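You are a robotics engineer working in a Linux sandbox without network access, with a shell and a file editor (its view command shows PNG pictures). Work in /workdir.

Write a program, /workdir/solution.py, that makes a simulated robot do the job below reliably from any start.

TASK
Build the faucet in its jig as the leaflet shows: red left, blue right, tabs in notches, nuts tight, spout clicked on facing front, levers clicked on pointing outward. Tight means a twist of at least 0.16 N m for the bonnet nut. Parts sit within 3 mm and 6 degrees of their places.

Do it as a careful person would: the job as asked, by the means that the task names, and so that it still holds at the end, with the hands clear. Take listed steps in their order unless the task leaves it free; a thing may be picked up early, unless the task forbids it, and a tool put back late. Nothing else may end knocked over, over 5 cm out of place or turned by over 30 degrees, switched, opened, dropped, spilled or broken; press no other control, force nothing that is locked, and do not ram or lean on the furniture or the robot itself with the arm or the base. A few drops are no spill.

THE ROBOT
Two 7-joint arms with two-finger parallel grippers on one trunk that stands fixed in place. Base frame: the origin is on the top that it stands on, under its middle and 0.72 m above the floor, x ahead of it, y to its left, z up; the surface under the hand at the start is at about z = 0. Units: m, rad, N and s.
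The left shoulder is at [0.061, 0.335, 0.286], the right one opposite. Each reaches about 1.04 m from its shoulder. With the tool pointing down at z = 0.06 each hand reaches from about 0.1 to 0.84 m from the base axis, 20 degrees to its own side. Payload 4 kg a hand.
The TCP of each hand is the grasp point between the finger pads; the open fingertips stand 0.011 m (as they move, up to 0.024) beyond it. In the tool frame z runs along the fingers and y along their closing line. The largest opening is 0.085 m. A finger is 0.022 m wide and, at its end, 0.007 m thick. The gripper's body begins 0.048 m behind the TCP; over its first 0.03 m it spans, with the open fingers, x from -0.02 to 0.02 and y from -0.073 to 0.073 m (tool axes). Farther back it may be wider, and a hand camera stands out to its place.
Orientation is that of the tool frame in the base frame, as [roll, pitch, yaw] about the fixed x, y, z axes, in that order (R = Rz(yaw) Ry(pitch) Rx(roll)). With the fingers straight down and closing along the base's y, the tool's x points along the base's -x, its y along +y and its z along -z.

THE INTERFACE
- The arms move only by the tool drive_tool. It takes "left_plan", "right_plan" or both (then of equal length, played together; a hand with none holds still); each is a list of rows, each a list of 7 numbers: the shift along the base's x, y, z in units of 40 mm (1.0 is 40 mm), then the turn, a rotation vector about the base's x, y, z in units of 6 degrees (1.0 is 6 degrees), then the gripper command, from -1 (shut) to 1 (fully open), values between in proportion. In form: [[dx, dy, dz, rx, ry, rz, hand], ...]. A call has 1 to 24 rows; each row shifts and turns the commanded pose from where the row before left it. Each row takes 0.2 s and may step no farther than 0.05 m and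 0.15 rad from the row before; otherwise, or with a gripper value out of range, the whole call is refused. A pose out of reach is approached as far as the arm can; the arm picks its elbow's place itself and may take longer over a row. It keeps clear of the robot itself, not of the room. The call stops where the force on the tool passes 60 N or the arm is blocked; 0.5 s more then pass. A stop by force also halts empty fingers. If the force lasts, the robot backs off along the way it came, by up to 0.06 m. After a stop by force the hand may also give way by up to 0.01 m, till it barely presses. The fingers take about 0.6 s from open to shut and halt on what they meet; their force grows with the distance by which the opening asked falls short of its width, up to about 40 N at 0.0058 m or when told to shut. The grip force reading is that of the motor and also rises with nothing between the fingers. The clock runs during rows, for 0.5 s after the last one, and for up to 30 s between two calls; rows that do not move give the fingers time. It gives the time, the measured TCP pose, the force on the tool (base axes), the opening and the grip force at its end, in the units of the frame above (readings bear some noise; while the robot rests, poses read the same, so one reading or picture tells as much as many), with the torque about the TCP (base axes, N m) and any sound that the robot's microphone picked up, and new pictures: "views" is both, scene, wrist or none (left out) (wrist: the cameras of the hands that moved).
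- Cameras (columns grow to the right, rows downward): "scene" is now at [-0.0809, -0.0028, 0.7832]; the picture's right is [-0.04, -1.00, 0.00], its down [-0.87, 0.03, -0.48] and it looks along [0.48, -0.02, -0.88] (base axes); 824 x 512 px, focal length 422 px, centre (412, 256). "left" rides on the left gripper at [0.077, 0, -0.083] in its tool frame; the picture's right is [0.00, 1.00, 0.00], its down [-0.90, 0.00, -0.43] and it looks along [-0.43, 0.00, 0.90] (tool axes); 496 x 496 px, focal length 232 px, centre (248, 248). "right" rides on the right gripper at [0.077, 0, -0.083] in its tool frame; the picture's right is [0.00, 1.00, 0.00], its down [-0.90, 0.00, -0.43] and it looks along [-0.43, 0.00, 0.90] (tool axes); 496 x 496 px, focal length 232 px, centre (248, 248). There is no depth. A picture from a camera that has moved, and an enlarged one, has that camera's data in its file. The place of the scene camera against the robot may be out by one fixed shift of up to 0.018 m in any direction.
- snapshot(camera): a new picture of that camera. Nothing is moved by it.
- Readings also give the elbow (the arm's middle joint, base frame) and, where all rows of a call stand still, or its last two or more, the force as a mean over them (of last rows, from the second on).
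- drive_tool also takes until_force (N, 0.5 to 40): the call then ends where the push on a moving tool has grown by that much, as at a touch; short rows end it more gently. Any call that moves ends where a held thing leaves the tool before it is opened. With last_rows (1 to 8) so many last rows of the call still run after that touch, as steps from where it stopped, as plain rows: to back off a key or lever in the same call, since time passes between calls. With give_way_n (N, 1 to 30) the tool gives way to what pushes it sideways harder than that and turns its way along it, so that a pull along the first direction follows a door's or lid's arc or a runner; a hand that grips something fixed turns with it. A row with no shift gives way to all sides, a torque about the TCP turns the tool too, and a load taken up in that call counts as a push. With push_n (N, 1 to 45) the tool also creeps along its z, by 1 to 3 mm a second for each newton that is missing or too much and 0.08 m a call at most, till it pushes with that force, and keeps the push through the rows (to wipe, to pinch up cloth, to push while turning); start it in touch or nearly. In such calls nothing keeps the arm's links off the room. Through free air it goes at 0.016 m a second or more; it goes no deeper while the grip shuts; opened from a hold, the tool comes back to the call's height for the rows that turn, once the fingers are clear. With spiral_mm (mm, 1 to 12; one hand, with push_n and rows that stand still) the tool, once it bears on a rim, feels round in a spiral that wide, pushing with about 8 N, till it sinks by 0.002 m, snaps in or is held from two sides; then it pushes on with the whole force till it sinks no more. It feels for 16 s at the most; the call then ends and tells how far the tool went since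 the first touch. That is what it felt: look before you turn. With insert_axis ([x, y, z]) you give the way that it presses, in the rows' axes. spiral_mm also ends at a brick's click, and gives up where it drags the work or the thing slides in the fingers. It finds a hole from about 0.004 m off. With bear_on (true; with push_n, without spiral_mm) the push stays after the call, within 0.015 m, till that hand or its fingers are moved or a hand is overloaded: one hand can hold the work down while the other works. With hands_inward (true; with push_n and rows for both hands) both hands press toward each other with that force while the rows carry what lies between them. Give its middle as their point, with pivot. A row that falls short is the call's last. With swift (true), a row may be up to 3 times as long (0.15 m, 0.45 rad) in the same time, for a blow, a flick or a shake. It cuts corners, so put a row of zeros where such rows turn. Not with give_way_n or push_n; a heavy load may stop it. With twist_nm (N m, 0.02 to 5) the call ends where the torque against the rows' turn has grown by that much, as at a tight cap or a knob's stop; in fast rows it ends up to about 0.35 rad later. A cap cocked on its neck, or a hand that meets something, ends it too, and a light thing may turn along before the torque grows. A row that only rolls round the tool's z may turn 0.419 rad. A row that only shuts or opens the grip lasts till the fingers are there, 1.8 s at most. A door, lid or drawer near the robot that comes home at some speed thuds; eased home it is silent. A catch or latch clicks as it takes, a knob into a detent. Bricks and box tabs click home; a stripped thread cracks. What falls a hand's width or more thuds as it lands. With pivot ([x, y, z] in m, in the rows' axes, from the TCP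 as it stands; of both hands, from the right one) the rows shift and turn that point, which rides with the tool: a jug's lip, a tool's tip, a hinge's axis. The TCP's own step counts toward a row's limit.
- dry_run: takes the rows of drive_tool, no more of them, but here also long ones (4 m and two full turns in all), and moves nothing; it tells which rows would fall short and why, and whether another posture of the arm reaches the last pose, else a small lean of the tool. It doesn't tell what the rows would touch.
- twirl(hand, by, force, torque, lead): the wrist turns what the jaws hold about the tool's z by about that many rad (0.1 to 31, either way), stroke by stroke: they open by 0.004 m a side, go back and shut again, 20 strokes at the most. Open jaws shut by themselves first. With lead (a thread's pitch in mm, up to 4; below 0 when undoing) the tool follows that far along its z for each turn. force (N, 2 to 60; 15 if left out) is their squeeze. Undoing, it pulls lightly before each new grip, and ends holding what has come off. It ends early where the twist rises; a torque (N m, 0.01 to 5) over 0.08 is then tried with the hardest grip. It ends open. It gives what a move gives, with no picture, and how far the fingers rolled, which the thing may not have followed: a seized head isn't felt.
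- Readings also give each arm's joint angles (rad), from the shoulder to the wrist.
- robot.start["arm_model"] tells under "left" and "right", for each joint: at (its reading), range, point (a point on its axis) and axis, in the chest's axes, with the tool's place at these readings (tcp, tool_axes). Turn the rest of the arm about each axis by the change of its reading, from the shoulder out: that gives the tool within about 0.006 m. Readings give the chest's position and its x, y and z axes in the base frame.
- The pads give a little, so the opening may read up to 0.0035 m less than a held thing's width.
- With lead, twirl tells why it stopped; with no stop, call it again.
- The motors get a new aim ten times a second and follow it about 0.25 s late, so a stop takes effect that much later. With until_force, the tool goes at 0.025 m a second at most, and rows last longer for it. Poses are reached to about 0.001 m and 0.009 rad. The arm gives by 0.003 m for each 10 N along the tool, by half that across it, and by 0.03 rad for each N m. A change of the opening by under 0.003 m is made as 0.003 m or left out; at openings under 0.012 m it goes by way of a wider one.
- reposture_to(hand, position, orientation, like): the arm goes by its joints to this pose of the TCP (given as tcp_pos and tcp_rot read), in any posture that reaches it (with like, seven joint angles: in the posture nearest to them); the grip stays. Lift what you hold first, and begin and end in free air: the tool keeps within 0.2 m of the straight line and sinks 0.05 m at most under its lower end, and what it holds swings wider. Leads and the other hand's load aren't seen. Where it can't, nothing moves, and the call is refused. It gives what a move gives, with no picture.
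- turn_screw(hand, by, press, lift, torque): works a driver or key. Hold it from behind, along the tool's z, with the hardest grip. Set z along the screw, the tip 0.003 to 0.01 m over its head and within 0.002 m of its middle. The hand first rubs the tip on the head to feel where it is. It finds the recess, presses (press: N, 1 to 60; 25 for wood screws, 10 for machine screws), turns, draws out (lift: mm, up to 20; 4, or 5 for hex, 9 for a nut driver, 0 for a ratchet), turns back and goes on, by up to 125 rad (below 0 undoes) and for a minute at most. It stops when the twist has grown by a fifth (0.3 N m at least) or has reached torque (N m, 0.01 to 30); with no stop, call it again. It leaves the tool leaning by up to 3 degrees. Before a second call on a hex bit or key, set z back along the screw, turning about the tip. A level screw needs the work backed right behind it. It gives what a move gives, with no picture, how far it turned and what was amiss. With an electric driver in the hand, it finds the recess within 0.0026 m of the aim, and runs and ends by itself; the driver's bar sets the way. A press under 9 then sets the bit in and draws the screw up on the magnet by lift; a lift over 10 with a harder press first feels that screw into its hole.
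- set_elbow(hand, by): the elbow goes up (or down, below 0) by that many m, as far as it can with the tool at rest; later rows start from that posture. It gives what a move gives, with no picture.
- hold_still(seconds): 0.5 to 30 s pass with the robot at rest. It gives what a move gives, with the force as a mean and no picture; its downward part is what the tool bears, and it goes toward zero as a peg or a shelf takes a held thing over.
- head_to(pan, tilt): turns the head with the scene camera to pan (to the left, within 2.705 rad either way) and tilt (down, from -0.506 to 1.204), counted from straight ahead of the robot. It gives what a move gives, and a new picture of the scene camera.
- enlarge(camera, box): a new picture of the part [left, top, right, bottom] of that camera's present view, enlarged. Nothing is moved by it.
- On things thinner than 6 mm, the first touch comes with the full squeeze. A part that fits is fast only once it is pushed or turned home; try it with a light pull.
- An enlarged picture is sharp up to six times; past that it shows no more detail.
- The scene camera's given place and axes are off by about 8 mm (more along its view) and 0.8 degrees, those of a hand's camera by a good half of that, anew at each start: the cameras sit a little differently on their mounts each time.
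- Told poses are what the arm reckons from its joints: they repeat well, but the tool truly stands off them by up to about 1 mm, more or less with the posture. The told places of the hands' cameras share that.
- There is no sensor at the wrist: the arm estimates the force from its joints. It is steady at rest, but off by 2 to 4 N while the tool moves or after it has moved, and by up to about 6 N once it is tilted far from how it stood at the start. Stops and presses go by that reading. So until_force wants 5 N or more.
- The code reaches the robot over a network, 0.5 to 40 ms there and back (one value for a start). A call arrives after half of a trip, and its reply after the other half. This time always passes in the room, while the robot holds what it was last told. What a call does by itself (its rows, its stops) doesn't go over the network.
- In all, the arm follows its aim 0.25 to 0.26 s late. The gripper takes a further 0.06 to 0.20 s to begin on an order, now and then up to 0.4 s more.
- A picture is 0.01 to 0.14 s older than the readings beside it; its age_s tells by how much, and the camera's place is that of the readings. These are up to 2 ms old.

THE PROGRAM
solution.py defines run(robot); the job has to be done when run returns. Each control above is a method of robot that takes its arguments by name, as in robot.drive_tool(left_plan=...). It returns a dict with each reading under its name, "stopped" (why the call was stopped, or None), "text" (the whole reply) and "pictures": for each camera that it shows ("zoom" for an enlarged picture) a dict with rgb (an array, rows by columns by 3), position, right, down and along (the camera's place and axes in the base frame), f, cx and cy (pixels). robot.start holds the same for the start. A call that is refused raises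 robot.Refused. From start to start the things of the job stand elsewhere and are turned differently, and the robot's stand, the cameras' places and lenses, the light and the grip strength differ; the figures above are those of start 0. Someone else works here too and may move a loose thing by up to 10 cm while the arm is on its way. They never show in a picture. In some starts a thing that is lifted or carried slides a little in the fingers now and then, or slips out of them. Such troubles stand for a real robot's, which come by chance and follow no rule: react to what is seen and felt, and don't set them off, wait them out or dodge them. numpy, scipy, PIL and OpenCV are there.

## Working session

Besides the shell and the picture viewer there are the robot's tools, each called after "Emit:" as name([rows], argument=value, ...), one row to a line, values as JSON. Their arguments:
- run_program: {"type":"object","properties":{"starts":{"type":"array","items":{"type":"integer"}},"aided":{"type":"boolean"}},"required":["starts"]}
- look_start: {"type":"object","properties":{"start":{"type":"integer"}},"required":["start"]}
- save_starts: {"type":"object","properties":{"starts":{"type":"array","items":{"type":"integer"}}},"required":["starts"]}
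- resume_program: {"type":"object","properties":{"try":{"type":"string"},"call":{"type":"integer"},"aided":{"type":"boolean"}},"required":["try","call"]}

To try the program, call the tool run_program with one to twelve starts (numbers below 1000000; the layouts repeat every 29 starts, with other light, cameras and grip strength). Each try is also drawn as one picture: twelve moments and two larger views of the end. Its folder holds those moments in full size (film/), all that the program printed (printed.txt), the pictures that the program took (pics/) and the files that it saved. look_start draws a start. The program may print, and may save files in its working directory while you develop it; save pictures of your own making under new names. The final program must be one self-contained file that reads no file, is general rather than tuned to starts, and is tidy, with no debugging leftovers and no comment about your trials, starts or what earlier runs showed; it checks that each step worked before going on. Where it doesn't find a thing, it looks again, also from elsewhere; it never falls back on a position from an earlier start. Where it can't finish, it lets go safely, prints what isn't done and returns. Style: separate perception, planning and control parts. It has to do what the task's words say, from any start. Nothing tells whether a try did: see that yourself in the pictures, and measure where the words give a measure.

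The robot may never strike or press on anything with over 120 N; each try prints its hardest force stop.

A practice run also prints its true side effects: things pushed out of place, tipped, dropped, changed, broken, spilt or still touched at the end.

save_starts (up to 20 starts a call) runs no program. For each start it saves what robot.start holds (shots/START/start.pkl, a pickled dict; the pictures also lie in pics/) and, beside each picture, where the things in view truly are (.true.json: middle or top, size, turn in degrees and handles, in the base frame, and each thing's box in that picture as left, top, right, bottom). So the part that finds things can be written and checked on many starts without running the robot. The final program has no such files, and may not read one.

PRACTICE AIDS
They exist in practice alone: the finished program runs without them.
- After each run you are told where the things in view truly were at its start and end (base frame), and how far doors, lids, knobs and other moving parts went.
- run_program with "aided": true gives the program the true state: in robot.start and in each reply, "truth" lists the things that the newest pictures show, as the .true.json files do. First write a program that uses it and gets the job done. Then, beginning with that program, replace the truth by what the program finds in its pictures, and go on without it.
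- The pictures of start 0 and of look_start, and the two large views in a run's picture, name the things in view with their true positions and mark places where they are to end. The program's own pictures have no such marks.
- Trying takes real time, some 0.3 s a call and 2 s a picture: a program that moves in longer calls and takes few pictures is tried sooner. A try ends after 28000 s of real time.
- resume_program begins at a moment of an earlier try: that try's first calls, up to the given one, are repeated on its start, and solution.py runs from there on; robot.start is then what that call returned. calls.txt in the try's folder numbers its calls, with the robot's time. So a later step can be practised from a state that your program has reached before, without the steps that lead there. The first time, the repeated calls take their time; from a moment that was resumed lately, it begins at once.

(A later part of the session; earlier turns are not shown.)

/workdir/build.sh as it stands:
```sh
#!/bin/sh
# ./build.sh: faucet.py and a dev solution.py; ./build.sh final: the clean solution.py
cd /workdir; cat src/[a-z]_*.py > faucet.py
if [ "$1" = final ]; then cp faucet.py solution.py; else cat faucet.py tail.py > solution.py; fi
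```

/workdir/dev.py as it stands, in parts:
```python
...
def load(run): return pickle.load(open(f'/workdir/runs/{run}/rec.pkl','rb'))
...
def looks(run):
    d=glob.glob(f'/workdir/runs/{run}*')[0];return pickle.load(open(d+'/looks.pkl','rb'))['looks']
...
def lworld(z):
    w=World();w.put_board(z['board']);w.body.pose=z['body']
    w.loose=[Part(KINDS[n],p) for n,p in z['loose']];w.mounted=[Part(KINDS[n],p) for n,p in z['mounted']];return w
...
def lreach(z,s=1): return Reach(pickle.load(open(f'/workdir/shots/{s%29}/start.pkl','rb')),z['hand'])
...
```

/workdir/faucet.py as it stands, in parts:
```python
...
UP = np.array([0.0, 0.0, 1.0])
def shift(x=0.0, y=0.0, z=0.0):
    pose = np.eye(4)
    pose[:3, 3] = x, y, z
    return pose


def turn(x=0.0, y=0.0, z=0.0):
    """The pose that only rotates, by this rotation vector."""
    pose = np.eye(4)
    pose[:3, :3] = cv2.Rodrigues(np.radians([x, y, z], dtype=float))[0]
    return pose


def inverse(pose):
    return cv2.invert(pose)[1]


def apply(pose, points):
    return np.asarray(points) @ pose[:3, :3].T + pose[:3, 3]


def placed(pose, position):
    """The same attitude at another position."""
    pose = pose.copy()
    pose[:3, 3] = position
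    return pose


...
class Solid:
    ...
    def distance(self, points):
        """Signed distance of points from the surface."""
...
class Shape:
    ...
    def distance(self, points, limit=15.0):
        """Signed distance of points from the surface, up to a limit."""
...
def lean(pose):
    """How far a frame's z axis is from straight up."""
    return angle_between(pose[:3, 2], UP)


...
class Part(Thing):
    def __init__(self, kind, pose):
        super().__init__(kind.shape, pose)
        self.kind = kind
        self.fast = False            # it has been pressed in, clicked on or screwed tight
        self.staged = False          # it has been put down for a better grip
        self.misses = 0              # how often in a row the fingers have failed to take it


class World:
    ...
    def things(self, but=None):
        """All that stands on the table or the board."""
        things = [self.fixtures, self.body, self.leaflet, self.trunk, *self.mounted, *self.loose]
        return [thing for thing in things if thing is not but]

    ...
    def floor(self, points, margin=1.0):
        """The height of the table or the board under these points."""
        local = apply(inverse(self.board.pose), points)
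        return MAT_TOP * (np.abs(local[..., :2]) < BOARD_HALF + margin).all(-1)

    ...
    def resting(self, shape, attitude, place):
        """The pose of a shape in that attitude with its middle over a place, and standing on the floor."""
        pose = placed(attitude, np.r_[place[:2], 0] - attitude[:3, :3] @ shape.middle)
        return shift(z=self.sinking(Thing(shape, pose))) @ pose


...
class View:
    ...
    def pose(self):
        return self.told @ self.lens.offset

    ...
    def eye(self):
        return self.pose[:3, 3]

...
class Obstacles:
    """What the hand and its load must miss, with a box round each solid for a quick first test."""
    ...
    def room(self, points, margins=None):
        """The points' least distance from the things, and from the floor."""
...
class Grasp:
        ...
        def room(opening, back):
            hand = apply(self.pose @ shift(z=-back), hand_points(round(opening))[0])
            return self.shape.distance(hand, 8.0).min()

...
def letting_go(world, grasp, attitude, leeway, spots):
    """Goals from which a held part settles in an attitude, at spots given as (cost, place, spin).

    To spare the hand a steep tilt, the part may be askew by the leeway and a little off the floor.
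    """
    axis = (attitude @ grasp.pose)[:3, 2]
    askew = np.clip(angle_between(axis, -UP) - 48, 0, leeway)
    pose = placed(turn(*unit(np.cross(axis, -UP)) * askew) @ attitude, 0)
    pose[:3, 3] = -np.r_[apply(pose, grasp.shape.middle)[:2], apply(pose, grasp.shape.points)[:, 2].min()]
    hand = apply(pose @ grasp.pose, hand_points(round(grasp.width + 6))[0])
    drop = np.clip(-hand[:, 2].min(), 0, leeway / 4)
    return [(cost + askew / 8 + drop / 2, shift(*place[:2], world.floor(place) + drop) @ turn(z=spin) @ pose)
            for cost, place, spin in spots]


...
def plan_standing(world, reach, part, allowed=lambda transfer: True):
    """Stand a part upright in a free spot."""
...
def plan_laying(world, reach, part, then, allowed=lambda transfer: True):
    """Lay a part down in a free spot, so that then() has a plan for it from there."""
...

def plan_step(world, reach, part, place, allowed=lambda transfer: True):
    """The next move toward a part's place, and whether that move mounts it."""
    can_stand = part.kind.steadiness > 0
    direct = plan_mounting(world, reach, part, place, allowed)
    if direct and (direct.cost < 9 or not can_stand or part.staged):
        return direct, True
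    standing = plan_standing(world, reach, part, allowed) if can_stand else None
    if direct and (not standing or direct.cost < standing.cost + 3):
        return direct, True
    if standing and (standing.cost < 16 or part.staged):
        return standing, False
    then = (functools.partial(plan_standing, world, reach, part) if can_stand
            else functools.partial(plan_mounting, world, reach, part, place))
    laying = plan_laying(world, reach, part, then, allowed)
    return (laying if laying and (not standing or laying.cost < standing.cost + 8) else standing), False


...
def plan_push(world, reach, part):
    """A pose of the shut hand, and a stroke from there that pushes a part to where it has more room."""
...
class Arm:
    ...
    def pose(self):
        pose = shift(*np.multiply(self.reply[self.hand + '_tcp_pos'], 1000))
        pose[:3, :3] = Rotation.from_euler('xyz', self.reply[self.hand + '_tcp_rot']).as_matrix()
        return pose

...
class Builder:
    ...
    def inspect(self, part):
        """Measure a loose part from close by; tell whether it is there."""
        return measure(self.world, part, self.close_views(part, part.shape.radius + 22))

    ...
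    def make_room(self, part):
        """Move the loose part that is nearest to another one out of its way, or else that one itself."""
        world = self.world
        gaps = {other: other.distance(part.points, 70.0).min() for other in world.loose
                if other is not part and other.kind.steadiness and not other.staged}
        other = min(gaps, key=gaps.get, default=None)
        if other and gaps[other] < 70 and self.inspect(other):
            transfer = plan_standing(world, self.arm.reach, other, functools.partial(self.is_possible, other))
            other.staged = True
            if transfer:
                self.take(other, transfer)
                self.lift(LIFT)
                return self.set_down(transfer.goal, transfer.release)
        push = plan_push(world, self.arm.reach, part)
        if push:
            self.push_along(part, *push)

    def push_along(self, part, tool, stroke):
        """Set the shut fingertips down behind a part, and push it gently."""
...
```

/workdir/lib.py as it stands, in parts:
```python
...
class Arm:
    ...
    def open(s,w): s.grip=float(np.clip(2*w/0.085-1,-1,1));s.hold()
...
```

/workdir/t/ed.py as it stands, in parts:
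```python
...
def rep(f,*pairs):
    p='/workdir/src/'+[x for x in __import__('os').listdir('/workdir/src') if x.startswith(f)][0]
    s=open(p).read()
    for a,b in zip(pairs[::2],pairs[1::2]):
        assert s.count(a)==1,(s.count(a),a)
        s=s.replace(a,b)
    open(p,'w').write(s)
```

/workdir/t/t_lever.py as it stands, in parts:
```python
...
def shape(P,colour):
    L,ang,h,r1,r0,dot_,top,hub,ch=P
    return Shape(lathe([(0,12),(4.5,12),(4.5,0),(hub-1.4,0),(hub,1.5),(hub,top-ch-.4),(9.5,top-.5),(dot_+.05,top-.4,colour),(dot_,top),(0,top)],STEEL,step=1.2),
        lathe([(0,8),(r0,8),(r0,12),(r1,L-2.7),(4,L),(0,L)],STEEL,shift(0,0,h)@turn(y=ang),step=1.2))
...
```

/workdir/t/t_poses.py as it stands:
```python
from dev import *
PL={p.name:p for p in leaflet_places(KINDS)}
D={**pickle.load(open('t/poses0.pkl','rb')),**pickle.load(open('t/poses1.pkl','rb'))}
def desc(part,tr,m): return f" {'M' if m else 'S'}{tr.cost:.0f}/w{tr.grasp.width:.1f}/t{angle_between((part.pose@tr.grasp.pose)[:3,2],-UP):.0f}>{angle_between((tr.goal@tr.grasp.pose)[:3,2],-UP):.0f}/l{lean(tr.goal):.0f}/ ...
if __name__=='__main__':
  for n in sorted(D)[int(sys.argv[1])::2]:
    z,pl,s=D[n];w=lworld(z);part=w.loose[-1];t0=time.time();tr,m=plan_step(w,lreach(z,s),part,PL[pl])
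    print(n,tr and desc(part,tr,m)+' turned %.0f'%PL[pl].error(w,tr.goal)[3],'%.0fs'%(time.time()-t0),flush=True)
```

```bash
cd /workdir && export OPENBLAS_NUM_THREADS=1 PYTHONPATH=$PYTHONPATH:/workdir:/workdir/t && python3 mont.py 2 560 runs/036_start1032/pics/541_zoom.png runs/036_start1032/pics/543_zoom.png; sed -n 1,148p src/b_shapes.py
```

```text
# ======================================================================================
# The kit and the robot's hand. A part's frame has z up its axis and its origin at its foot.
# ======================================================================================

MAT_TOP = 12.0
BOARD_HALF, JIG_HALF = np.array([320.0, 135.0]), np.array([95.0, 35.0])
JIG = shift(0, -70)                      # the body's frame in the board's; the front is toward -y
HOLDERS = dict(rod=[shift(-220, 45, MAT_TOP)], spout=[shift(-40, 50, MAT_TOP)],
               ring=[shift(-210, y, 20) for y in (-90, -25)],
               lever=[shift(x, -85, MAT_TOP) @ turn(z=90) for x in (225, 285)])
SEAT_X, GUIDE_Y, DECK_TOP = 51.0, 23.0, 64.0
LEVER_ARM = shift(0, 0, 15.6) @ turn(y=85.5)


def cartridge_shape(colour):
    """The tabs point along x."""
    return Shape(
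        lathe([(0, 0), (7.4, 0), (9, 1.6), (9, 13.3, DARK), (9, 14.4, colour), (9, 26.1), (4.35, 26.1, BRASS),
               (4.35, 58), (3.4, 60), (0, 60)], colour, step=1.0),
        box((-11.8, 11.8), (-1.8, 1.8), (21.1, 26.09), colour, step=0.7))


def ring_shape():
    return Shape(lathe([(5.2, 0), (11.65, 0), (11.65, 3.9), (5.2, 3.9)], WHITE, step=1.0))


def nut_shape():
    """Two of the flats face along x."""
    cup = [(0, 13.8), (5.6, 13.8, BRASS), (10.5, 13.3), (11.8, 12.6), (12.6, 11.3), (12.7, 0)]
    return Shape(lathe([*cup, (14.6, 0), (15.5, 1.1), (15.5, 15), (14.2, 16), (5.55, 16, DARK), (0, 16)],
                       sides=6, bore=14, step=1.2))


def bell_shape():
    return Shape(lathe([(0, 40), (18, 36), (21.5, 0), (23.6, 0), (23.6, 3.3), (21.8, 6.3), (21.1, 29),
                        (19.5, 36.7), (15, 43), (10.7, 46), (6.2, 46, DARK), (0, 46)], STEEL))


def collar_shape():
    return Shape(lathe([(0, 0), (9.1, 0, STEEL), (17.1, 0), (17, 9), (14.3, 13.8), (13.5, 22),
                        (9.1, 22, PLAIN), (9.1, 0.3, DARK), (0, 0.3)], DARK, step=1.2))


def rod_shape():
    return Shape(lathe([(0, 0), (2.2, 0), (2.2, 58.2), (6.8, 63), (6.8, 74), (4.5, 78), (0, 78)],
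                       STEEL, step=1.2))


def spout_shape():
    """The arch leads toward x."""
    bend, rise, tube = 45, 82, 10.4
    circle = [(bend + tube * np.cos(a), tube * np.sin(a)) for a in np.arange(28) * np.pi / 14]
    riser = [(tube, rise), (tube - 1.5, rise + 6), (0, rise + 6)]
    return Shape(
        lathe(circle, STEEL, shift(bend, 0, rise) @ turn(x=90), half=True, step=3),
        lathe([(0, 20), (8.6, 20), (8.6, 0), (12, 0), (12, 22), (tube, 23), *riser], STEEL, step=2),
        lathe([(0, 60), (11.7, 60), (11.7, 73), (tube, 74), *riser], STEEL, shift(2 * bend), step=2))


def lever_shape(colour):
    """The arm points along x."""
    return Shape(
        lathe([(0, 12), (4.5, 12), (4.5, 0), (10, 0), (11.4, 1.5), (11.4, 19.4), (9.5, 22.2),
               (7.85, 22.3, colour), (7.8, 22.7), (0, 22.7)], STEEL, step=1.2),
        lathe([(0, 8), (3.8, 8), (3.8, 12), (5.7, 57.1), (4, 59.8), (0, 59.8)], STEEL, LEVER_ARM, step=1.2))


def body_shape():
    """Its frame lies on the table under the spigot."""
    seat = [(9.9, 63), (12.4, 63), (12.4, 90), (9.9, 90)]
    return Shape(
        lathe([(0, 48), (27, 48), (28, 49.5), (28, 61), (27, 63.2), (25, DECK_TOP), (0, DECK_TOP)], STEEL,
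              stretch=SEAT_X, step=2.5),
        lathe(seat, BRASS, shift(-SEAT_X)), lathe(seat, BRASS, shift(SEAT_X)),
        lathe([(4.7, 63), (8.4, 63), (8.4, 102), (7, 104), (4.7, 104)], BRASS, step=1.2),
        lathe([(3.4, 63), (5, 63), (5, 88), (3.7, 88, DARK), (3.4, 85)], STEEL, shift(0, GUIDE_Y), step=1.2))


def board_shape():
    """Its frame lies on the table under its middle."""
    half = BOARD_HALF[1]
    return Shape(lathe([(0, 0), (half, 0), (half, MAT_TOP), (half - 8, MAT_TOP, MAT), (0, MAT_TOP)], WOOD,
                       sides=4, stretch=BOARD_HALF[0] - half, step=6))


def fixtures_shape():
    """The jig, holders and rests on the board."""
    pieces = [box(*np.outer(JIG_HALF, [-1, 1]), (11, 48), WOOD, JIG, step=4),
              lathe([(3, -1), (8, -1), (8, 22), (3, 22)], WOOD, HOLDERS['rod'][0], step=2),
              post(7.8, -1, 17, WOOD, HOLDERS['spout'][0], step=2),
              post(11.5, -1, 59.5, WOOD, HOLDERS['spout'][0] @ shift(90), step=2)]
    for at in HOLDERS['ring']:
        pieces += [lathe([(0, -9), (7.5, -9), (7.5, 0), (4, 0), (4, 6.5), (0, 6.5)], WOOD, at),
                   lathe([(9.7, -9), (13.5, -9), (13.5, 1), (9.7, 1)], WOOD, at @ shift(60), step=2)]
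    for at in HOLDERS['lever']:
        pieces += [post(3.7, -1, 10, WOOD, at), box((46, 58), (-8, 8), (-1, 12), WOOD, at, step=2)]
    return Shape(*pieces)


def leaflet_shape():
    """The room behind the board in which the leaflet leans."""
    return Shape(box((-340, 340), (0, 40), (-10, 340), at=shift(0, 146) @ turn(x=-35.7), step=40))


def trunk_shape():
    """Drawn tight, since the robot keeps clear of itself on its own."""
    return Shape(lathe([(0, 0), (55, 0), (46, 20), (46, 55), (0, 55)], step=10),
                 box((-50, 98), (-22, 22), (74, 113), step=15),
                 box((-120, 42), (-20.5, 20.5), (50, 800), step=40),
                 *[post(50, 0, 330, at=shift(60, y), step=30) for y in (-330, 330)])


def fingertip(opening):
    """How far the fingertips stand beyond the TCP."""
    return 24 - 57 * (1 - np.sqrt(1 - (opening / 114 - 0.103) ** 2))


def link(start, end, half_width):
    """A bar of the gripper between two points (y, z) of the tool frame."""
    y, z = np.subtract(end, start)
    frame = shift(0, *start) @ turn(x=np.degrees(np.arctan2(-y, z)))
    return box((-half_width, half_width), (-6, 6), (-3, np.hypot(y, z) + 3), at=frame, step=6)


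@functools.cache
def palm_pieces():
    return (box((-20, 20), (-25, 25), (-100, -48), step=7), box((-20, 20), (-72, 72), (-92, -68), step=9),
            post(38, -140, -98, step=12), post(48, -370, -140, step=20),
            box((-52, -30), (-15, 15), (-120, -83), step=8), box((65, 99), (-15, 15), (-115, -83), step=8),
            box((35, 80), (-50, 50), (-175, -133), step=12))


@functools.cache
def gripper_shape(opening):
    """The hand with its camera and wrist, in the tool frame."""
    y, tip = opening / 2, fingertip(opening)
    finger = [box((-11, 11), (y, y + 7), (tip - 37.5, tip), step=3),
              box((-8, 8), (y + 7, y + 14), (tip - 40, tip - 6.5), step=4),
              link((y + 10, tip - 42), (y + 27, tip - 46), 15),
              link((y + 27, tip - 46), (64, -76), 15),
              link((y + 8, tip - 45), (13, -80), 20)]
    return Shape(*finger, *[(solid, turn(z=180) @ frame) for solid, frame in finger], *palm_pieces())


def around(count, span=360):
    return np.arange(count) * span / count
```

View /workdir/v/m.png

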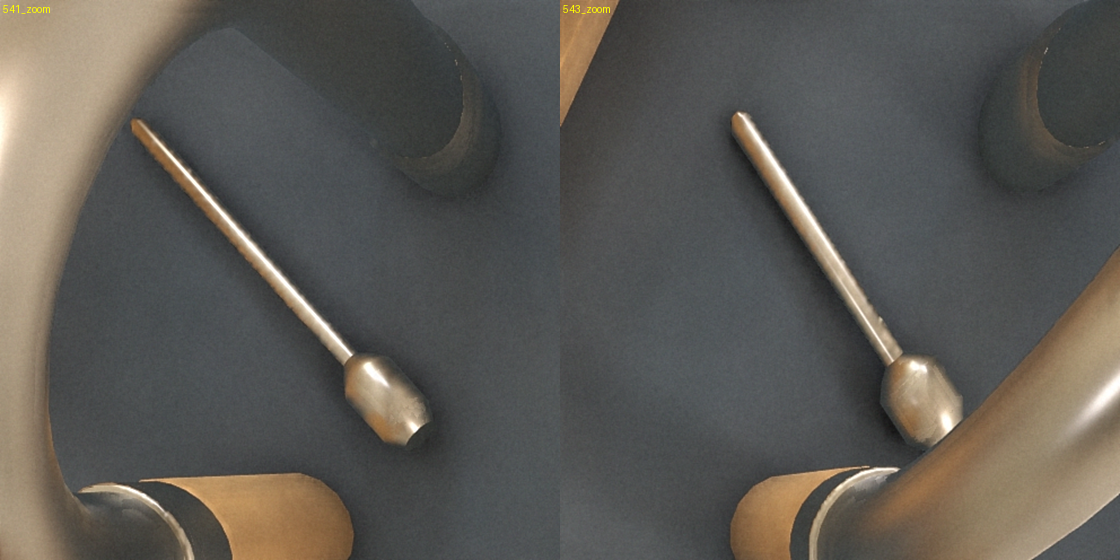

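```bash
cd /workdir && export OPENBLAS_NUM_THREADS=1 PYTHONPATH=$PYTHONPATH:/workdir:/workdir/t && cat > t/t_zone.py <<'EOF'
from t_poses import *
import glob
def marks(run): return pickle.load(open(glob.glob(f'/workdir/runs/{run}*')[0]+'/looks.pkl','rb'))['marks']
if __name__=='__main__' and sys.argv[1]=='prep':
    M={}
    for s in range(201,213):
        m=marks(f'033_start{s}');M[s]=m;print(s,s%29,m[0]['hand'],len(m),[len(x['filled']) for x in m])
    pickle.dump(M,open('t/marks033.pkl','wb'))
if __name__=='__main__' and sys.argv[1]=='lay':
    M=pickle.load(open('t/marks033.pkl','rb'))
    for s in map(int,sys.argv[2:]):
      for k in (9,2):
        z=M[s][k];w=lworld(z);R=lreach(z,s);sp=[p for p in w.loose if p.kind.name=='spout'][0]
        t0=time.time();tr=plan_laying(w,R,sp,functools.partial(plan_mounting,w,R,sp,PL['spout']))
        print(s,k,tr and (desc(sp,tr,False),apply(inverse(w.board.pose),apply(tr.goal,sp.shape.middle)),tr.grasp.pose[:3,3]),'%.0fs'%(time.time()-t0),flush=True)
EOF
python3 t/t_zone.py prep; python3 t/t_zone.py lay 201 & python3 t/t_zone.py lay 203; wait
```

```text
201 27 left 13 [0, 1, 2, 3, 4, 5, 6, 7, 8, 9, 10, 11, 12]
202 28 left 13 [0, 1, 2, 3, 4, 5, 6, 7, 8, 9, 10, 11, 12]
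203 0 right 13 [0, 1, 2, 3, 4, 5, 6, 7, 8, 9, 10, 11, 12]
204 1 left 13 [0, 1, 2, 3, 4, 5, 6, 7, 8, 9, 10, 11, 12]
205 2 left 13 [0, 1, 2, 3, 4, 5, 6, 7, 8, 9, 10, 11, 12]
206 3 left 13 [0, 1, 2, 3, 4, 5, 6, 7, 8, 9, 10, 11, 12]
207 4 left 13 [0, 1, 2, 3, 4, 5, 6, 7, 8, 9, 10, 11, 12]
208 5 left 13 [0, 1, 2, 3, 4, 5, 6, 7, 8, 9, 10, 11, 12]
209 6 left 13 [0, 1, 2, 3, 4, 5, 6, 7, 8, 9, 10, 11, 12]
210 7 right 13 [0, 1, 2, 3, 4, 5, 6, 7, 8, 9, 10, 11, 12]
211 8 left 13 [0, 1, 2, 3, 4, 5, 6, 7, 8, 9, 10, 11, 12]
212 9 right 13 [0, 1, 2, 3, 4, 5, 6, 7, 8, 9, 10, 11, 12]
203 9 (' S14/w20.8/t0>60/l60/g7,7', array([  90.02, -215.04,   44.47]), array([ 0.  ,  0.  , 91.82])) 68s
201 9 (' S16/w20.8/t10>60/l61/g7,7', array([ -60.  , -215.01,   48.11]), array([ 2.92,  0.  , 91.56])) 70s
203 2 (' S14/w20.8/t0>60/l60/g7,7', array([   0.02, -215.04,   44.51]), array([ 0.  ,  0.  , 91.82])) 67s
201 2 (' S16/w20.8/t10>60/l61/g7,7', array([ -60.  , -215.01,   48.11]), array([ 2.92,  0.  , 91.56])) 66s
```

```bash
cd /workdir && export OPENBLAS_NUM_THREADS=1 PYTHONPATH=$PYTHONPATH:/workdir:/workdir/t && cat >> t/t_zone.py <<'EOF'
STAGE={'rod':(9,'lift rod'),'ring':(2,'left ring'),'nut':(4,'left nut'),'red cartridge':(0,'left cartridge'),'collar':(6,'collar'),'bell':(7,'left bell'),'red lever':(11,'left lever')}
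def case(name,i):
    M=pickle.load(open('t/marks033.pkl','rb'));rng=np.random.default_rng(i)
    s=(201,204,203,205)[i%4];k,pl=STAGE[name];z=M[s][k];w=lworld(z);R=lreach(z,s)
    part=[p for p in w.loose if p.kind.name==name][0]
    att={'rod':[turn(y=86)],'ring':[np.eye(4)],'nut':[np.eye(4),turn(y=180)],'red cartridge':[turn(y=90)@turn(z=90)],'collar':[np.eye(4),turn(y=180),turn(y=105)],'bell':[np.eye(4),turn(y=94)],'red lever':[np.eye(4),turn(y=90)@turn(z=85),turn(y=180)]}[name]
    ob=Obstacles(w,w.things(but=part))
    while True:
        xy=rng.uniform([-110,-35],[110,100]);h=rng.uniform(0,360)
        part.pose=w.resting(part.shape,placed(w.board.pose,0)@turn(z=h)@att[rng.integers(len(att))],apply(w.board.pose,[*xy,0]))
        if ob.room(part.points+UP)[0]>0: break
    return w,R,part,PL[pl],f'{name} {i} {xy.round()} h{h:.0f} l{lean(part.pose):.0f}'
def solve(w,R,part,place):
    out=''
    for k in range(4):
        tr,m=plan_step(w,R,part,place)
        if tr: return True,out+desc(part,tr,m)
        p=plan_push(w,R,part) if k<3 else None
        if not p: return False,out+' DEAD'
        out+=' push'+str((p[1]@w.board.pose[:3,:3])[:2].round());part.pose=shift(*p[1])@part.pose
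if __name__=='__main__' and sys.argv[1]=='sweep':
    for name in sys.argv[4:]:
      for i in range(int(sys.argv[2]),int(sys.argv[3])):
        t0=time.time();w,R,part,place,txt=case(name,i);p0=part.pose
        ok,out=solve(w,R,part,place)
        if not ok or 'push' in out:
            part.pose=p0;w.loose=[p for p in w.loose if p.kind.name!='spout'];out+=' || '+solve(w,R,part,place)[1]
        print(txt,out,'%.0fs'%(time.time()-t0),flush=True)
EOF
(python3 t/t_zone.py sweep 0 24 rod > t/zone_rod.txt 2>&1 &) ; (python3 t/t_zone.py sweep 0 10 ring nut 'red cartridge' collar bell 'red lever' > t/zone_other.txt 2>&1 &); sleep 570; cat t/zone_rod.txt t/zone_other.txt
```

```text
rod 0 [30.  1.] h15 l86  S21/w13.6/t56>48/l78/g3,7 22s
rod 1 [ 3. 93.] h52 l86  M10/w13.6/t26>60/l0/g7,7 0s
rod 2 [-52.   5.] h293 l86  S19/w4.4/t11>11/l86/g7,7 24s
rod 3 [-85.  18.] h186 l86  M10/w13.6/t26>60/l0/g7,7 0s
rod 4 [97. 34.] h351 l86  M11/w13.6/t26>60/l0/g7,7 0s
rod 5 [67. 74.] h186 l86  S20/w4.4/t19>19/l86/g7,7 19s
rod 6 [ 8. 11.] h133 l86  push[-11.  -0.] push[11. -3.] push[-19.  -0.] DEAD ||  M8/w13.6/t26>60/l0/g7,7 174s
rod 7 [-60.   6.] h314 l86  push[-88.  24.] S13/w13.6/t11>11/l86/g3,7 ||  S14/w4.4/t4>4/l86/g7,7 58s
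rod 8 [-38.  98.] h115 l86  S14/w13.6/t16>16/l86/g7,7 16s
rod 9 [81.  4.] h217 l86  S20/w4.4/t19>19/l86/g5,7 28s
rod 10 [100.  -7.] h298 l86  S18/w4.4/t16>16/l86/g5,7 22s
rod 11 [27. 15.] h184 l86  push[-23. -14.] push[ 23. -13.] push[131.   0.] S13/w13.6/t11>11/l86/g7,7 ||  S14/w13.6/t16>16/l86/g7,7 175s
rod 12 [-55.  93.] h68 l86  S13/w13.6/t11>11/l86/g7,7 19s
ring 0 [30.  1.] h15 l0  push[67.  0.] M5/w23.2/t0>0/l0/g7,7 ||  M3/w23.2/t0>0/l0/g3,7 61s
ring 1 [ 3. 93.] h52 l0  push[131.  -0.] M3/w23.2/t0>0/l0/g7,7 ||  M3/w23.2/t0>0/l0/g7,7 60s
ring 2 [-52.   5.] h293 l0  M4/w23.2/t0>0/l0/g7,7 1s
ring 3 [-91.  -3.] h288 l0  M3/w23.2/t0>0/l0/g7,7 1s
ring 4 [97. 34.] h351 l0  push[41. 72.] M3/w23.2/t0>0/l0/g7,7 ||  M3/w23.2/t0>0/l0/g7,7 67s
ring 5 [67. 74.] h186 l0  push[91. -0.] M3/w23.2/t0>0/l0/g7,7 ||  M8/w23.2/t0>0/l0/g7,7 66s
ring 6 [ 8. 11.] h133 l0  push[-115.   -0.] M3/w23.2/t0>0/l0/g7,7 ||  M3/w23.2/t0>0/l0/g3,7 69s
ring 7 [28. 86.] h279 l0  push[127. -34.] M3/w23.2/t0>0/l0/g7,7 ||  M3/w23.2/t0>0/l0/g7,7 68s
ring 8 [-38.  98.] h115 l0  S11/w23.2/t10>10/l0/g7,7 5s
ring 9 [81.  4.] h217 l0  M3/w23.2/t0>0/l0/g7,7 1s
nut 0 [30.  1.] h15 l0  S9/w31.0/t10>10/l0/g4,7 3s
nut 1 [ 3. 93.] h52 l180  S25/w31.0/t30>48/l106/g7,7 14s
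nut 2 [-52.   5.] h293 l0  M1/w31.0/t0>0/l0/g7,7 0s
nut 3 [-91.  -3.] h288 l180  S29/w31.0/t0>60/l120/g7,7 15s
nut 4 [24. 16.] h289 l0  S11/w31.0/t10>10/l0/g7,7 4s
nut 5 [67. 74.] h186 l180  S34/w31.0/t30>60/l116/g7,7 16s
nut 6 [ 8. 11.] h133 l180  push[-115.   -0.] S23/w31.0/t30>48/l106/g7,7 ||  S23/w31.0/t30>48/l106/g4,7 48s
nut 7 [28. 86.] h279 l180  push[127. -34.] S26/w31.0/t30>48/l106/g7,7 ||  S28/w35.2/t0>60/l120/g7,7 52s
nut 8 [-38.  98.] h115 l180  S29/w35.2/t30>48/l114/g7,7 13s
```

```bash
cd /workdir && export OPENBLAS_NUM_THREADS=1 PYTHONPATH=$PYTHONPATH:/workdir:/workdir/t && cat t/ed.py t/hook_drop.py; sleep 400; tail -n +14 t/zone_rod.txt; tail -n +20 t/zone_other.txt
```

```text
import sys
def rep(f,*pairs):
    p='/workdir/src/'+[x for x in __import__('os').listdir('/workdir/src') if x.startswith(f)][0]
    s=open(p).read()
    for a,b in zip(pairs[::2],pairs[1::2]):
        assert s.count(a)==1,(s.count(a),a)
        s=s.replace(a,b)
    open(p,'w').write(s)
# practice only: let parts go in mid-carry, to exercise the recovery
def _run(robot):
    rng = np.random.default_rng(int(abs(robot.start['left_tcp_pos'][0] * 1e7 + robot.start['pictures']['scene']['position'][0] * 1e9)) + 1)
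    todo, st = {}, dict(place=None, row=None)
    follow, rows, fill = Arm.follow, Arm.rows, Builder.fill
    def _rows(arm, states):
        R = rows(arm, states)
        if st['row'] is not None and sys._getframe(1).f_code.co_name == 'drive':
            for r in R:
                st['row'] -= np.linalg.norm(r[:3]) * 40
                if st['row'] < 0: r[6] = float(np.clip((_D['b'].width + 8) / 42.5 - 1, -1, 1))
        return R
    def _follow(arm, corners):
        b = _D['b']
        if b.held and todo.get(st['place']) and 'carry' in [f.name for f in traceback.extract_stack()]:
            todo[st['place']] = False
            P = np.array([arm.aim, *corners])[:, :3]
            st['row'] = rng.uniform(0, 0.9) * np.linalg.norm(np.diff(P, axis=0), axis=1).sum()
            _log('HOOK DROP after', st['row'], P.tolist() and P.round())
            for c in corners:
                r = follow(arm, [c])
                if r or st['row'] < 0: break
            st['row'] = None
            arm.grip(b.width + 8); arm.grip(0)
            return r
        return follow(arm, corners)
    def _missing(b):
        wanted = [p.kind for p in b.places if p not in b.filled and p not in st.setdefault('skip', [])]
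        for part in b.world.loose:
            if part.kind in wanted: wanted.remove(part.kind)
        return wanted
    def _fill(b, place):
        if place in st.setdefault('skip', []): return
        st['place'] = place.name
        todo.setdefault(place.name, rng.random() < dict(spout=.9, rod=.7, collar=.6).get(place.kind.name, .45))
        try: fill(b, place)
        except Impasse as e:
            _log('IMPASSE', e); print('IMPASSE', e); b.make_safe(); st['skip'].append(place)
            if 'cartridge' in place.name: st['skip'] += [p for p in b.places if p.name.split()[0] == place.name.split()[0]]
    review = Builder.review
    Builder.review = lambda b, p: review(b, p) if p in b.filled else None
    Arm.follow, Arm.rows, Builder.fill, Builder.missing = _follow, _rows, _fill, _missing
    import builtins
    globals()['print'] = lambda *a: None if 'slipped' in str(a) else builtins.print(*a)
    b = Builder(robot)
    try: b.build()
    except Exception as e: print('Giving up', e)
    b.finish()
rod 13 [80. 80.] h292 l86  S27/w4.4/t19>19/l86/g7,7 19s
rod 14 [73. 14.] h253 l86  S16/w13.6/t4>4/l86/g7,7 26s
rod 15 [-100.   42.] h53 l86  S14/w4.4/t4>4/l86/g7,7 21s
rod 16 [82. 80.] h16 l86  M8/w13.6/t26>60/l0/g7,7 1s
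rod 17 [ 76. -13.] h201 l86  S19/w4.4/t19>19/l86/g5,7 28s
rod 18 [-22.  62.] h101 l86  M10/w13.6/t26>60/l0/g7,7 0s
rod 19 [-18.  90.] h99 l86  S20/w4.4/t18>18/l86/g7,7 16s
rod 20 [ 5. 20.] h26 l86  push[-27.  -0.] push[27.  0.] push[-27.  -0.] DEAD ||  S15/w4.4/t4>4/l86/g7,7 180s
rod 21 [108.  -7.] h307 l86  S15/w13.6/t16>16/l86/g5,7 19s
rod 22 [-29.  -8.] h32 l86  push[-43.  -0.] S25/w13.6/t24>24/l86/g3,7 ||  M8/w13.6/t26>60/l0/g7,7 57s
rod 23 [-85.  53.] h307 l86  S14/w4.4/t4>4/l86/g7,7 17s
nut 9 [81.  4.] h217 l180  S32/w35.2/t0>60/l120/g7,7 16s
red cartridge 0 [30.  1.] h15 l90  push[59.  0.] S12/w18.0/t30>56/l4/g4,7 ||  S11/w60.0/t0>0/l90/g7,7 109s
red cartridge 1 [ 3. 93.] h52 l90  S7/w8.8/t30>56/l4/g7,7 2s
red cartridge 2 [-52.   5.] h293 l90  S18/w8.8/t21>21/l90/g3,7 47s
red cartridge 3 [-91.  -3.] h288 l90  S12/w18.0/t15>15/l90/g7,7 39s
red cartridge 4 [-92.  47.] h136 l90  S12/w8.8/t15>15/l90/g7,7 37s
red cartridge 5 [67. 74.] h186 l90  S11/w18.0/t15>15/l90/g7,7 42s
red cartridge 6 [ 8. 11.] h133 l90  push[-107.   -0.] S9/w8.8/t30>56/l4/g3,7 ||  S7/w8.8/t30>56/l4/g7,7 54s
red cartridge 7 [28. 86.] h279 l90  S17/w8.8/t21>21/l90/g7,7 38s
red cartridge 8 [-38.  98.] h115 l90  S15/w8.8/t15>15/l90/g7,7 36s
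```

```bash
cd /workdir && sed -n 330,620p src/c_perception.py
```

```text
    """Whether a thing would rest on something and stand in nothing, give or take."""
    if world.is_on_post(thing.pose):
        return True
    others, points = [other for other in others if other is not world.leaflet], thing.points
    gap = min(-world.sinking(thing), *(other.distance(points).min() for other in others))
    return gap < 3 * leeway and not any(overlap(thing, other, leeway) for other in others)


def locate(world, kind, views, poses, radius, heights, others):
    """The best fit of a kind of part near the poses and among the other things, as (quality, part)."""
    if not views or not poses:
        return 0.0, None
    pixel = max(0.6, kind.shape.radius / 50)
    heights, depth = (heights, 3) if len(views) > 1 else ([0], 0.5)
    evidence = [Evidence(view, apply(poses[0], kind.shape.middle), pixel) for view in views]
    found = search(kind.shape, poses, evidence, grid(radius, max(1.5 * pixel, radius / 12), heights),
                   others if radius < 5 else (), lambda thing: world.sinking(thing, -radius - 2) - 4.2)
    best = 0.0, None
    for thing in itertools.islice((t for t in found[:10] if could_lie(world, t, others, 3.5)), 3):
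        part = Part(kind, thing.pose)
        share = fit(part, views, [3, 3, depth, 6, 6, 10], others, start=2.5 * pixel)
        sinking = world.sinking(part, -6)
        if sinking > 2.5:
            back = views[0].eye + views[-1].eye - 2 * part.middle
            part.pose = shift(*back * (sinking - 0.5) / back[2]) @ part.pose
            share = fit(part, views, [2, 2, 0.2, 3, 3, 5], others, start=1.5)
        if kind.reversible and lean(part.pose) > 90:
            part.pose = part.pose @ shift(z=kind.shape.high[2]) @ turn(x=180)
        if lean(part.pose) < 10:
            upright = Part(kind, placed(levelled(part.pose), 0))
            upright.pose[:3, 3] = part.middle - upright.middle
            upright_share = fit(upright, views, [2, 2, depth, 0.05, 0.05, 5], others, start=1.0)
            if upright_share > 0.93 * share:
                part, share = upright, upright_share
        share *= np.sqrt(likeness(part, evidence, np.zeros((1, 3)), others)[1][0])
        if share > best[0] and could_lie(world, part, others, 2):
            best = share, part
    return best


def unexplained(view, world, things, on_jig=True):
    """A mask of the pixels that show none of the things, nor the board's rim.

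    With on_jig, only the outline of the jig and of the body's deck is left out.
    """
    mask = np.ones(view.rgb.shape[:2], np.uint8)
    for thing in [*things, view.hand]:
        for (solid, _), cloud in zip(thing.shape.pieces, thing.shape.clouds):
            if on_jig and thing in (world.fixtures, world.body) and solid.stretch >= SEAT_X:
                continue
            cloud = apply(thing.pose, cloud).reshape(solid.grid.shape)
            bends = [cloud[:, k:k + 5] for k in range(0, cloud.shape[1] - 1, 4)]
            for piece in bends if solid.half else [cloud]:
                piece = piece[(piece - view.eye) @ view.pose[:3, 2] > 45]
                if len(piece) > 2:
                    cv2.fillConvexPoly(mask, cv2.convexHull(view.project(piece).astype(np.int32)), 0)
    for thing in (world.board, world.fixtures, world.body):
        edges = thing.shape.edges[thing.shape.creases]
        ends = apply(thing.pose, edges[:, None, :3] + edges[:, None, 3:6] * [[-0.5], [0.5]])
        cv2.polylines(mask, view.project(ends[view.covers(ends).any(1)]).astype(np.int32), False, 0, 2)
    return cv2.erode(mask, np.ones((5, 5), np.uint8))


def nudged(thing, angles):
    """The thing's pose, turned about its middle by these angles round each of the axes."""
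    return [shift(*thing.middle) @ turn(*vector) @ shift(*-thing.middle) @ thing.pose
            for vector in itertools.product(angles, repeat=3)]


def sift(world, kind, views, place, others):
    """Like locate, for a part near a place that may lie or lean in any attitude; from coarse to fine."""
    if not views:
        return 0.0, None
    shape, size, tilts = kind.shape, kind.shape.radius, range(11, 180, 22)
    families = [(tilt, around(round(16 * np.sin(np.radians(tilt)))), kind.spins) for tilt in tilts]
    poses = [world.resting(shape, attitude, place) for attitude in attitudes(*families)]
    moves = grid(6 + 0.7 * size, size / 14, np.arange(0, 65, size / 7))
    weights = [0.4 + 0.6 * unexplained(view, world, others) for view in views]
    for step, count, pixel in ((10, 40, size / 22), (5, 10, size / 35)):
        evidence = [Evidence(view, place, pixel, weight) for view, weight in zip(views, weights)]
        found = (thing for thing in search(shape, poses, evidence, moves)
                 if could_lie(world, thing, others, 0.8 * step))
        poses = [pose for thing in itertools.islice(found, count) for pose in nudged(thing, (-step, 0, step))]
        moves = grid(size / 7, size / 24, np.linspace(-size, size, 5) / 7)
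    return locate(world, kind, views, poses, 8, np.arange(-12, 13, 4), others)


def measure(world, part, views):
    """Fit a loose part in close views, in ever less common attitudes; tell whether it is there."""
    kind, others = part.kind, world.things(but=part)
    share, best, heights = 0.0, part, np.arange(-12, 13, 2.4)

    def tries():
        if world.is_on_post(part.pose):
            yield locate(world, kind, views, [part.pose], 3, heights / 4, others)
        for turns, radius in ((kind.rests, 9), (kind.rests + kind.tumbles, 20)):
            poses = [placed(pose, part.middle - pose[:3, :3] @ kind.shape.middle) for pose in turns]
            yield locate(world, kind, views, [part.pose, *poses], radius, heights, others)
        yield locate(world, kind, views, nudged(best, range(-24, 25, 12)), 9, heights, others)
        if share < 0.45:
            yield sift(world, kind, views, best.middle, others)

    for seen in tries():
        share, best = seen if seen[0] > share + 0.01 else (share, best)
        if share > 0.6:
            break
    is_there = share > (0.8 if world.is_in_holder(best) else 1.1) * LEAST_QUALITY
    if is_there:
        part.pose = best.pose
    return is_there


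def find_board(world, views, radius, yaws, pixel):
    """Search for the board with its jig round its present pose; tell how well it matches."""
    kit = joined(world.board, world.fixtures, world.body)
    evidence = [Evidence(view, kit.middle, pixel) for view in views]
    kit = search(kit.shape, [kit.pose @ turn(z=yaw) for yaw in yaws], evidence, grid(radius, 1.5 * pixel))[0]
    fit(kit, views, [10, 10, 0.01, 0.01, 0.01, 3], start=2 * pixel)
    world.put_board(kit.pose)
    return likeness(kit, evidence, np.zeros((1, 3)))[1][0]


def balance_colours(world, views):
    """Set the lens's gains so that the mat is grey."""
    spots = apply(world.board.pose, grid(340, 15) + [0, 0, MAT_TOP])
    spots = spots[world.floor(spots) > 0]
    colours = 1.0 + np.concatenate([sample(view.rgb, view.project(spots)[None])[0][view.covers(spots)]
                                    for view in views])
    views[0].lens.gains = (1 / np.median(colours / colours.mean(1, keepdims=True), axis=0)).astype(np.float32)


def calibrate(world, close_views, wide_views):
    """Fit the camera's offset on its mount together with the body, then the board; tell how well."""
    lens, body = close_views[0].lens, world.body
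    rows, moves = [], []
    for view in close_views:
        found = search(body.shape, [body.pose], [Evidence(view, body.middle, 0.8)], grid(24, 1.2))[0]
        ray = body.middle - view.eye
        rows.append(np.c_[np.eye(2), -np.c_[np.eye(2), -ray[:2] / ray[2]] @ view.pose[:3, :3]])
        moves.append((found.middle - body.middle)[:2])
    rows, moves = np.concatenate(rows), np.concatenate(moves)
    errors = np.linalg.solve(rows.T @ rows + 0.02 * np.eye(5), rows.T @ moves)
    body.pose, lens.offset = shift(*errors[:2]) @ body.pose, lens.offset @ shift(*errors[2:])
    for start in (3, 1):
        share = fit(body, close_views + wide_views, [3, 3, 0.3, 0.05, 0.05, 2], start=start, lens=lens)
    world.put_board(levelled(placed(body.pose, body.pose[:3, 3] * [1, 1, 0])) @ inverse(JIG), with_body=False)
    board = joined(world.board, world.fixtures)
    fit(board, wide_views, [2, 2, 0.01, 0.01, 0.01, 1.5], [body], start=4)
    world.put_board(board.pose, with_body=False)
    return share


def align_lens(world, view, seeming):
    """Fit a camera's offset on its mount to the measured board, which seemed to have another pose."""
    view.lens.offset = inverse(view.told) @ world.board.pose @ inverse(seeming) @ view.told
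    for start in (6, 3):
        fit(joined(world.board, world.fixtures, world.body), [view], [0.01] * 6, start=start, lens=view.lens)


def leads(world, colour, views, masks, count, level=28):
    """The places on the table at which the views show most of a colour that no known thing accounts for.

    Steel mirrors what is round it, so for steel any edge counts, but for long ones like the table's.
    """
    square = np.array([[0, 0], [0, 1], [1, 0], [1, 1]])
    corners = np.concatenate([view.on_level(square * view.rgb.shape[1::-1], level) for view in views])
    low, high = np.clip([corners.min(0), corners.max(0)], [-200, -550, 0], [950, 550, 0])
    cells = np.dstack([*np.meshgrid(np.arange(low[0], high[0], 1.5), np.arange(low[1], high[1], 1.5))])
    cells = np.dstack([cells, np.full(cells.shape[:2], level)])
    cells[world.is_over_jig(cells), 2] = DECK_TOP + 4
    total, seen = np.zeros(cells.shape[:2], np.float32), np.full(cells.shape[:2], 0.3, np.float32)
    for view, mask in zip(views, masks):
        if colour == STEEL:
            signs = ramp(np.sqrt(view.gradients[..., 0] + view.gradients[..., 2]), 0.03, 0.09)
        else:
            signs = view.materials()[colour]
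        total += sample(signs * mask, view.project(cells))
        seen += view.covers(cells)
    strength = cv2.GaussianBlur(total / seen, (0, 0), 7 if colour == STEEL else 4)
    strength -= np.maximum(*[cv2.morphologyEx(strength, cv2.MORPH_OPEN, np.ones(line))
                             for line in ((1, 111), (111, 1))])
    strength *= (np.abs(apply(inverse(world.board.pose), cells)[..., :2] - [0, -110]) < [405, 270]).all(-1)
    places = []
    while len(places) < count and strength.max() > 0.03:
        place = cells.reshape(-1, 3)[strength.argmax()]
        strength[np.linalg.norm(cells - place, axis=2) < 26] = 0
        places.append(place)
    return places


def best_pair(views, point):
    """Of the views that show a point, the two that show it best and from different sides."""
    def badness(view):
        hidden = view.hand.hides(point[None], view.eye)[0]
        return np.linalg.norm(view.eye - point) / 300 + (not view.covers(point, 35)) + 2 * hidden

    def sameness(view):
        return ramp(angle_between(view.eye - point, views[0].eye - point), 20, 0)

    views = sorted([view for view in views if view.covers(point)], key=badness)
    return views[:1] + sorted(views[1:], key=lambda view: badness(view) + sameness(view))[:1]


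def still_there(world, views, part):
    """Whether wide views show a part where it was last seen, as far as they can tell."""
    pair = best_pair(views, part.middle)
    share, _ = locate(world, part.kind, pair, [part.pose], 2, [0], world.things(but=part))
    return not pair or share > 0.8 * LEAST_QUALITY


def spot_parts(world, views, wanted, fallen=False, leaning=False):
    """Find the wanted kinds of part in wide views; give those found.

    The board's holders are looked at first. With `fallen`, the parts may lie on any side,
    with their colour hidden, and on the jig too; with `leaning` as well, in any attitude at all.
    """
    wanted, found = list(wanted), []

    def is_new(part):
        phantoms = [phantom for phantom in world.phantoms if phantom.kind is part.kind]
        return not any(overlap(part, other) for other in found + phantoms)

    def accept(candidates):
        for share, part in sorted(candidates, key=lambda item: -item[0]):
            if share > LEAST_QUALITY and part.kind in wanted and is_new(part):
                found.append(part)
                wanted.remove(part.kind)

    def in_holder(kind, holder):
        pose = world.board.pose @ holder
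        pair = best_pair(views, apply(pose, kind.shape.middle))
        share, part = locate(world, kind, pair, [pose], 2, [0], world.things())
        return (share, part) if part and world.is_in_holder(part) else (0, None)

    def at_lead(kind, place):
        if leaning:
            return sift(world, kind, best_pair(views, place), place, world.things() + found)
        poses = [world.resting(kind.shape, pose, place) for pose in kind.rests + kind.tumbles * fallen]
        on_jig = fallen and world.fixtures.distance(np.r_[place[:2], 28][None])[0] < 15
        return locate(world, kind, best_pair(views, place), poses, 6 + 0.6 * kind.shape.radius,
                      np.arange(-12, 65 if on_jig else 13, 4), world.things() + found)

    accept([in_holder(kind, holder) for kind in dict.fromkeys(wanted) for holder in kind.holders])
    for colours in [(RED, BLUE, BRASS, WHITE)] + [(STEEL,)] * (1 if leaning else 2):
        masks = [unexplained(view, world, world.things() + found, fallen) for view in views if wanted]
        candidates = []
        for colour in colours:
            sought = [kind for kind in wanted if kind.colour == colour or fallen and colour == STEEL]
            count = len(sought) + 1 + (colour == STEEL) + fallen
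            places = leads(world, colour, views, masks, count) if sought else []
            candidates += [at_lead(kind, place) for place in places for kind in dict.fromkeys(sought)]
        accept(candidates)
    return found


def refit_body(world, views, but=None):
    """Fit the body with what is fast on it, as it can shift a little in the jig."""
    fast = [part for part in world.mounted if part.fast and part is not but]
    faucet, others = joined(world.body, *fast), {*world.loose, *world.mounted, but} - {*fast, None}
    share = fit(faucet, views, [1, 1, 0.1, 0.02, 0.02, 0.7], others, start=1.5, landmark=True)
    world.put_body(faucet.pose)
    return share


def slid_things(part, views, width):
    """The part as it may have slid, swung or spun between the pads, best match first."""
    pinch, found = views[0].hand.pose @ shift(z=fingertip(width) - 8), []
    evidence = [Evidence(view, part.middle, max(0.4, part.shape.radius / 90)) for view in views]
    pad = apply(pinch, list(itertools.product((-8, 0, 8), [width / 2 - 1], range(-26, 8, 3))))
    steps = np.array(list(itertools.product(np.arange(-3, 3.1, 0.75), [0], np.arange(-6, 6.1, 0.75))))
    changes = [(swing, 0) for swing in np.arange(-45.5, 46, 3.5)] + [(0, spin) for spin in range(-18, 19, 4)]
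    slides = (0, -12, 12, -24, 24) if len(views) > 1 else (0, 10)
    for (swing, spin), slide in itertools.product(changes, slides):
        swung = pinch @ turn(y=swing) @ shift(z=slide)
        thing = Thing(part.shape, swung @ inverse(pinch) @ part.pose @ turn(z=spin))
        if thing.distance(pad).min() < 5:
            moves = steps @ swung[:3, :3].T
            scores = likeness(thing, evidence, moves)[0] * (1 - abs(slide) / 300 - abs(swing) / 400)
            found.append((scores.max(), Thing(part.shape, shift(*moves[scores.argmax()]) @ thing.pose)))
    return [thing for _, thing in sorted(found, key=lambda item: -item[0])]


def fit_in_hand(part, views, width):
    """Fit a held part; tell how well it shows. Only edges count, as the hand's shadow changes the colours."""
    tool, others = views[0].hand.pose, slid_things(part, views, width)[:4]
    share = fit(part, views, [0.7, 0.3, 1.2, 1.0, 2.5, 1.5], start=1.2, axes=tool)
    for slid in others:
        slid_share = fit(slid, views, [1.5, 0.3, 3, 1.0, 4, 3], start=1.2, axes=tool) - 0.06
        if slid_share > share:
            part.pose, share = slid.pose, slid_share
    return share
```

```bash
cd /workdir/t && export OPENBLAS_NUM_THREADS=1 PYTHONPATH=$PYTHONPATH:/workdir:/workdir/t && cat > e60.py <<'EOF'
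from ed import rep
rep('b',"""        self.misses = 0              # how often in a row the fingers have failed to take it
""","""        self.misses = 0              # how often in a row the fingers have failed to take it
        self.pushes = 0              # how often it has been pushed to get it free
""")
rep('d',"""    return [(cost + askew / 8 + drop / 2, shift(*place[:2], world.floor(place) + drop) @ turn(z=spin) @ pose)
""","""    fall = askew * max(grasp.shape.radius / 40, 1) ** 2 / 8 + drop / 2
    return [(cost + fall, shift(*place[:2], world.floor(place) + drop) @ turn(z=spin) @ pose)
""","""def plan_step(world, reach""",'''def plan_clearing(world, reach, part, place, allowed):
    """Put a part aside, so that it can be brought to its place later."""
    if part.kind.steadiness:
        return plan_standing(world, reach, part, allowed)
    then = functools.partial(plan_mounting, world, reach, part, place)
    return plan_laying(world, reach, part, then, allowed)


def plan_step(world, reach''')
rep('e','''        """Move the loose part that is nearest to another one out of its way, or else that one itself."""
        world = self.world
        gaps = {other: other.distance(part.points, 70.0).min() for other in world.loose
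                if other is not part and other.kind.steadiness and not other.staged}
        other = min(gaps, key=gaps.get, default=None)
        if other and gaps[other] < 70 and self.inspect(other):
            transfer = plan_standing(world, self.arm.reach, other, functools.partial(self.is_possible, other))
''','''        """Move the loose part that is nearest to another one out of its way, or else push that one itself.

        A neighbour that cannot stand is laid aside only if pushing does not help.
        """
        world, reach = self.world, self.arm.reach
        push = plan_push(world, reach, part)
        is_trapped = not push or part.pushes > 1
        gaps = {other: other.distance(part.points, 70.0).min() for other in world.loose
                if other is not part and not other.staged and (other.kind.steadiness or is_trapped)}
        other = min(gaps, key=gaps.get, default=None)
        if other and gaps[other] < 70 and self.inspect(other):
            place = next(place for place in self.places if place.kind is other.kind)
            transfer = plan_clearing(world, reach, other, place, functools.partial(self.is_possible, other))
''',"""        push = plan_push(world, self.arm.reach, part)
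        if push:
            self.push_along(part, *push)
""","""        if push:
            part.pushes += 1
            self.push_along(part, *push)
""")
EOF
python3 e60.py && cd .. && ./build.sh && python3 t/t_zone.py lay 201 203; tail -n +30 t/zone_other.txt
```

```text
201 9 (' S20/w21.2/t55>45/l90/g7,7', array([ -60.  , -215.  ,   15.27]), array([ 79.83,  16.12, 131.74])) 73s
201 2 (' S20/w21.2/t55>45/l90/g7,7', array([ -60.  , -215.  ,   15.27]), array([ 79.83,  16.12, 131.74])) 77s
203 9 (' S19/w21.2/t47>48/l86/g7,7', array([  90.01, -215.02,   17.71]), array([ 94.03, -10.78, 109.21])) 63s
203 2 (' S20/w21.2/t47>48/l86/g7,7', array([   0.01, -215.02,   17.75]), array([ 94.03, -10.78, 109.21])) 69s
red cartridge 9 [81.  4.] h217 l90  S17/w18.0/t15>15/l90/g4,7 44s
collar 0 [30.  1.] h15 l0  S7/w34.0/t10>10/l0/g3,7 5s
collar 1 [ 3. 93.] h52 l105  S11/w34.0/t47>48/l12/g7,7 1s
collar 2 [-52.   5.] h293 l180  S30/w34.0/t0>60/l120/g7,7 28s
collar 3 [-91.  -3.] h288 l105  S13/w34.0/t33>51/l24/g7,7 1s
collar 4 [97. 34.] h351 l105  S13/w34.0/t42>51/l24/g7,7 1s
collar 5 [67. 74.] h186 l180  S31/w34.0/t0>60/l120/g7,7 24s
collar 6 [ 8. 11.] h133 l180  push[-131.   -0.] S17/w34.0/t30>48/l103/g7,7 ||  S15/w34.0/t60>33/l90/g7,7 77s
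collar 7 [28. 86.] h279 l105  S16/w34.0/t15>15/l105/g7,7 13s
collar 8 [-38.  98.] h115 l180  S21/w34.0/t30>48/l110/g7,7 20s
collar 9 [81.  4.] h217 l105  S17/w34.0/t20>20/l105/g3,7 17s
bell 0 [30.  1.] h15 l0  M5/w44.2/t10>10/l0/g7,7 2s
bell 1 [ 3. 93.] h52 l94  S7/w44.2/t46>48/l2/g7,7 1s
bell 2 [-52.   5.] h293 l0  M0/w44.2/t0>0/l0/g7,7 0s
bell 3 [-91.  -3.] h288 l94  S8/w44.2/t24>51/l24/g7,7 2s
bell 4 [97. 34.] h351 l94  S7/w44.2/t37>48/l12/g7,7 1s
bell 5 [-98.  17.] h147 l0  M0/w44.2/t0>0/l0/g7,7 0s
bell 6 [ 8. 11.] h133 l94  push[131.   0.] S7/w44.2/t37>48/l12/g7,7 ||  S5/w44.2/t54>40/l0/g3,7 26s
bell 7 [28. 86.] h279 l94  S10/w44.2/t18>18/l94/g7,7 20s
bell 8 [-38.  98.] h115 l94  S16/w44.2/t19>51/l24/g7,7 1s
```

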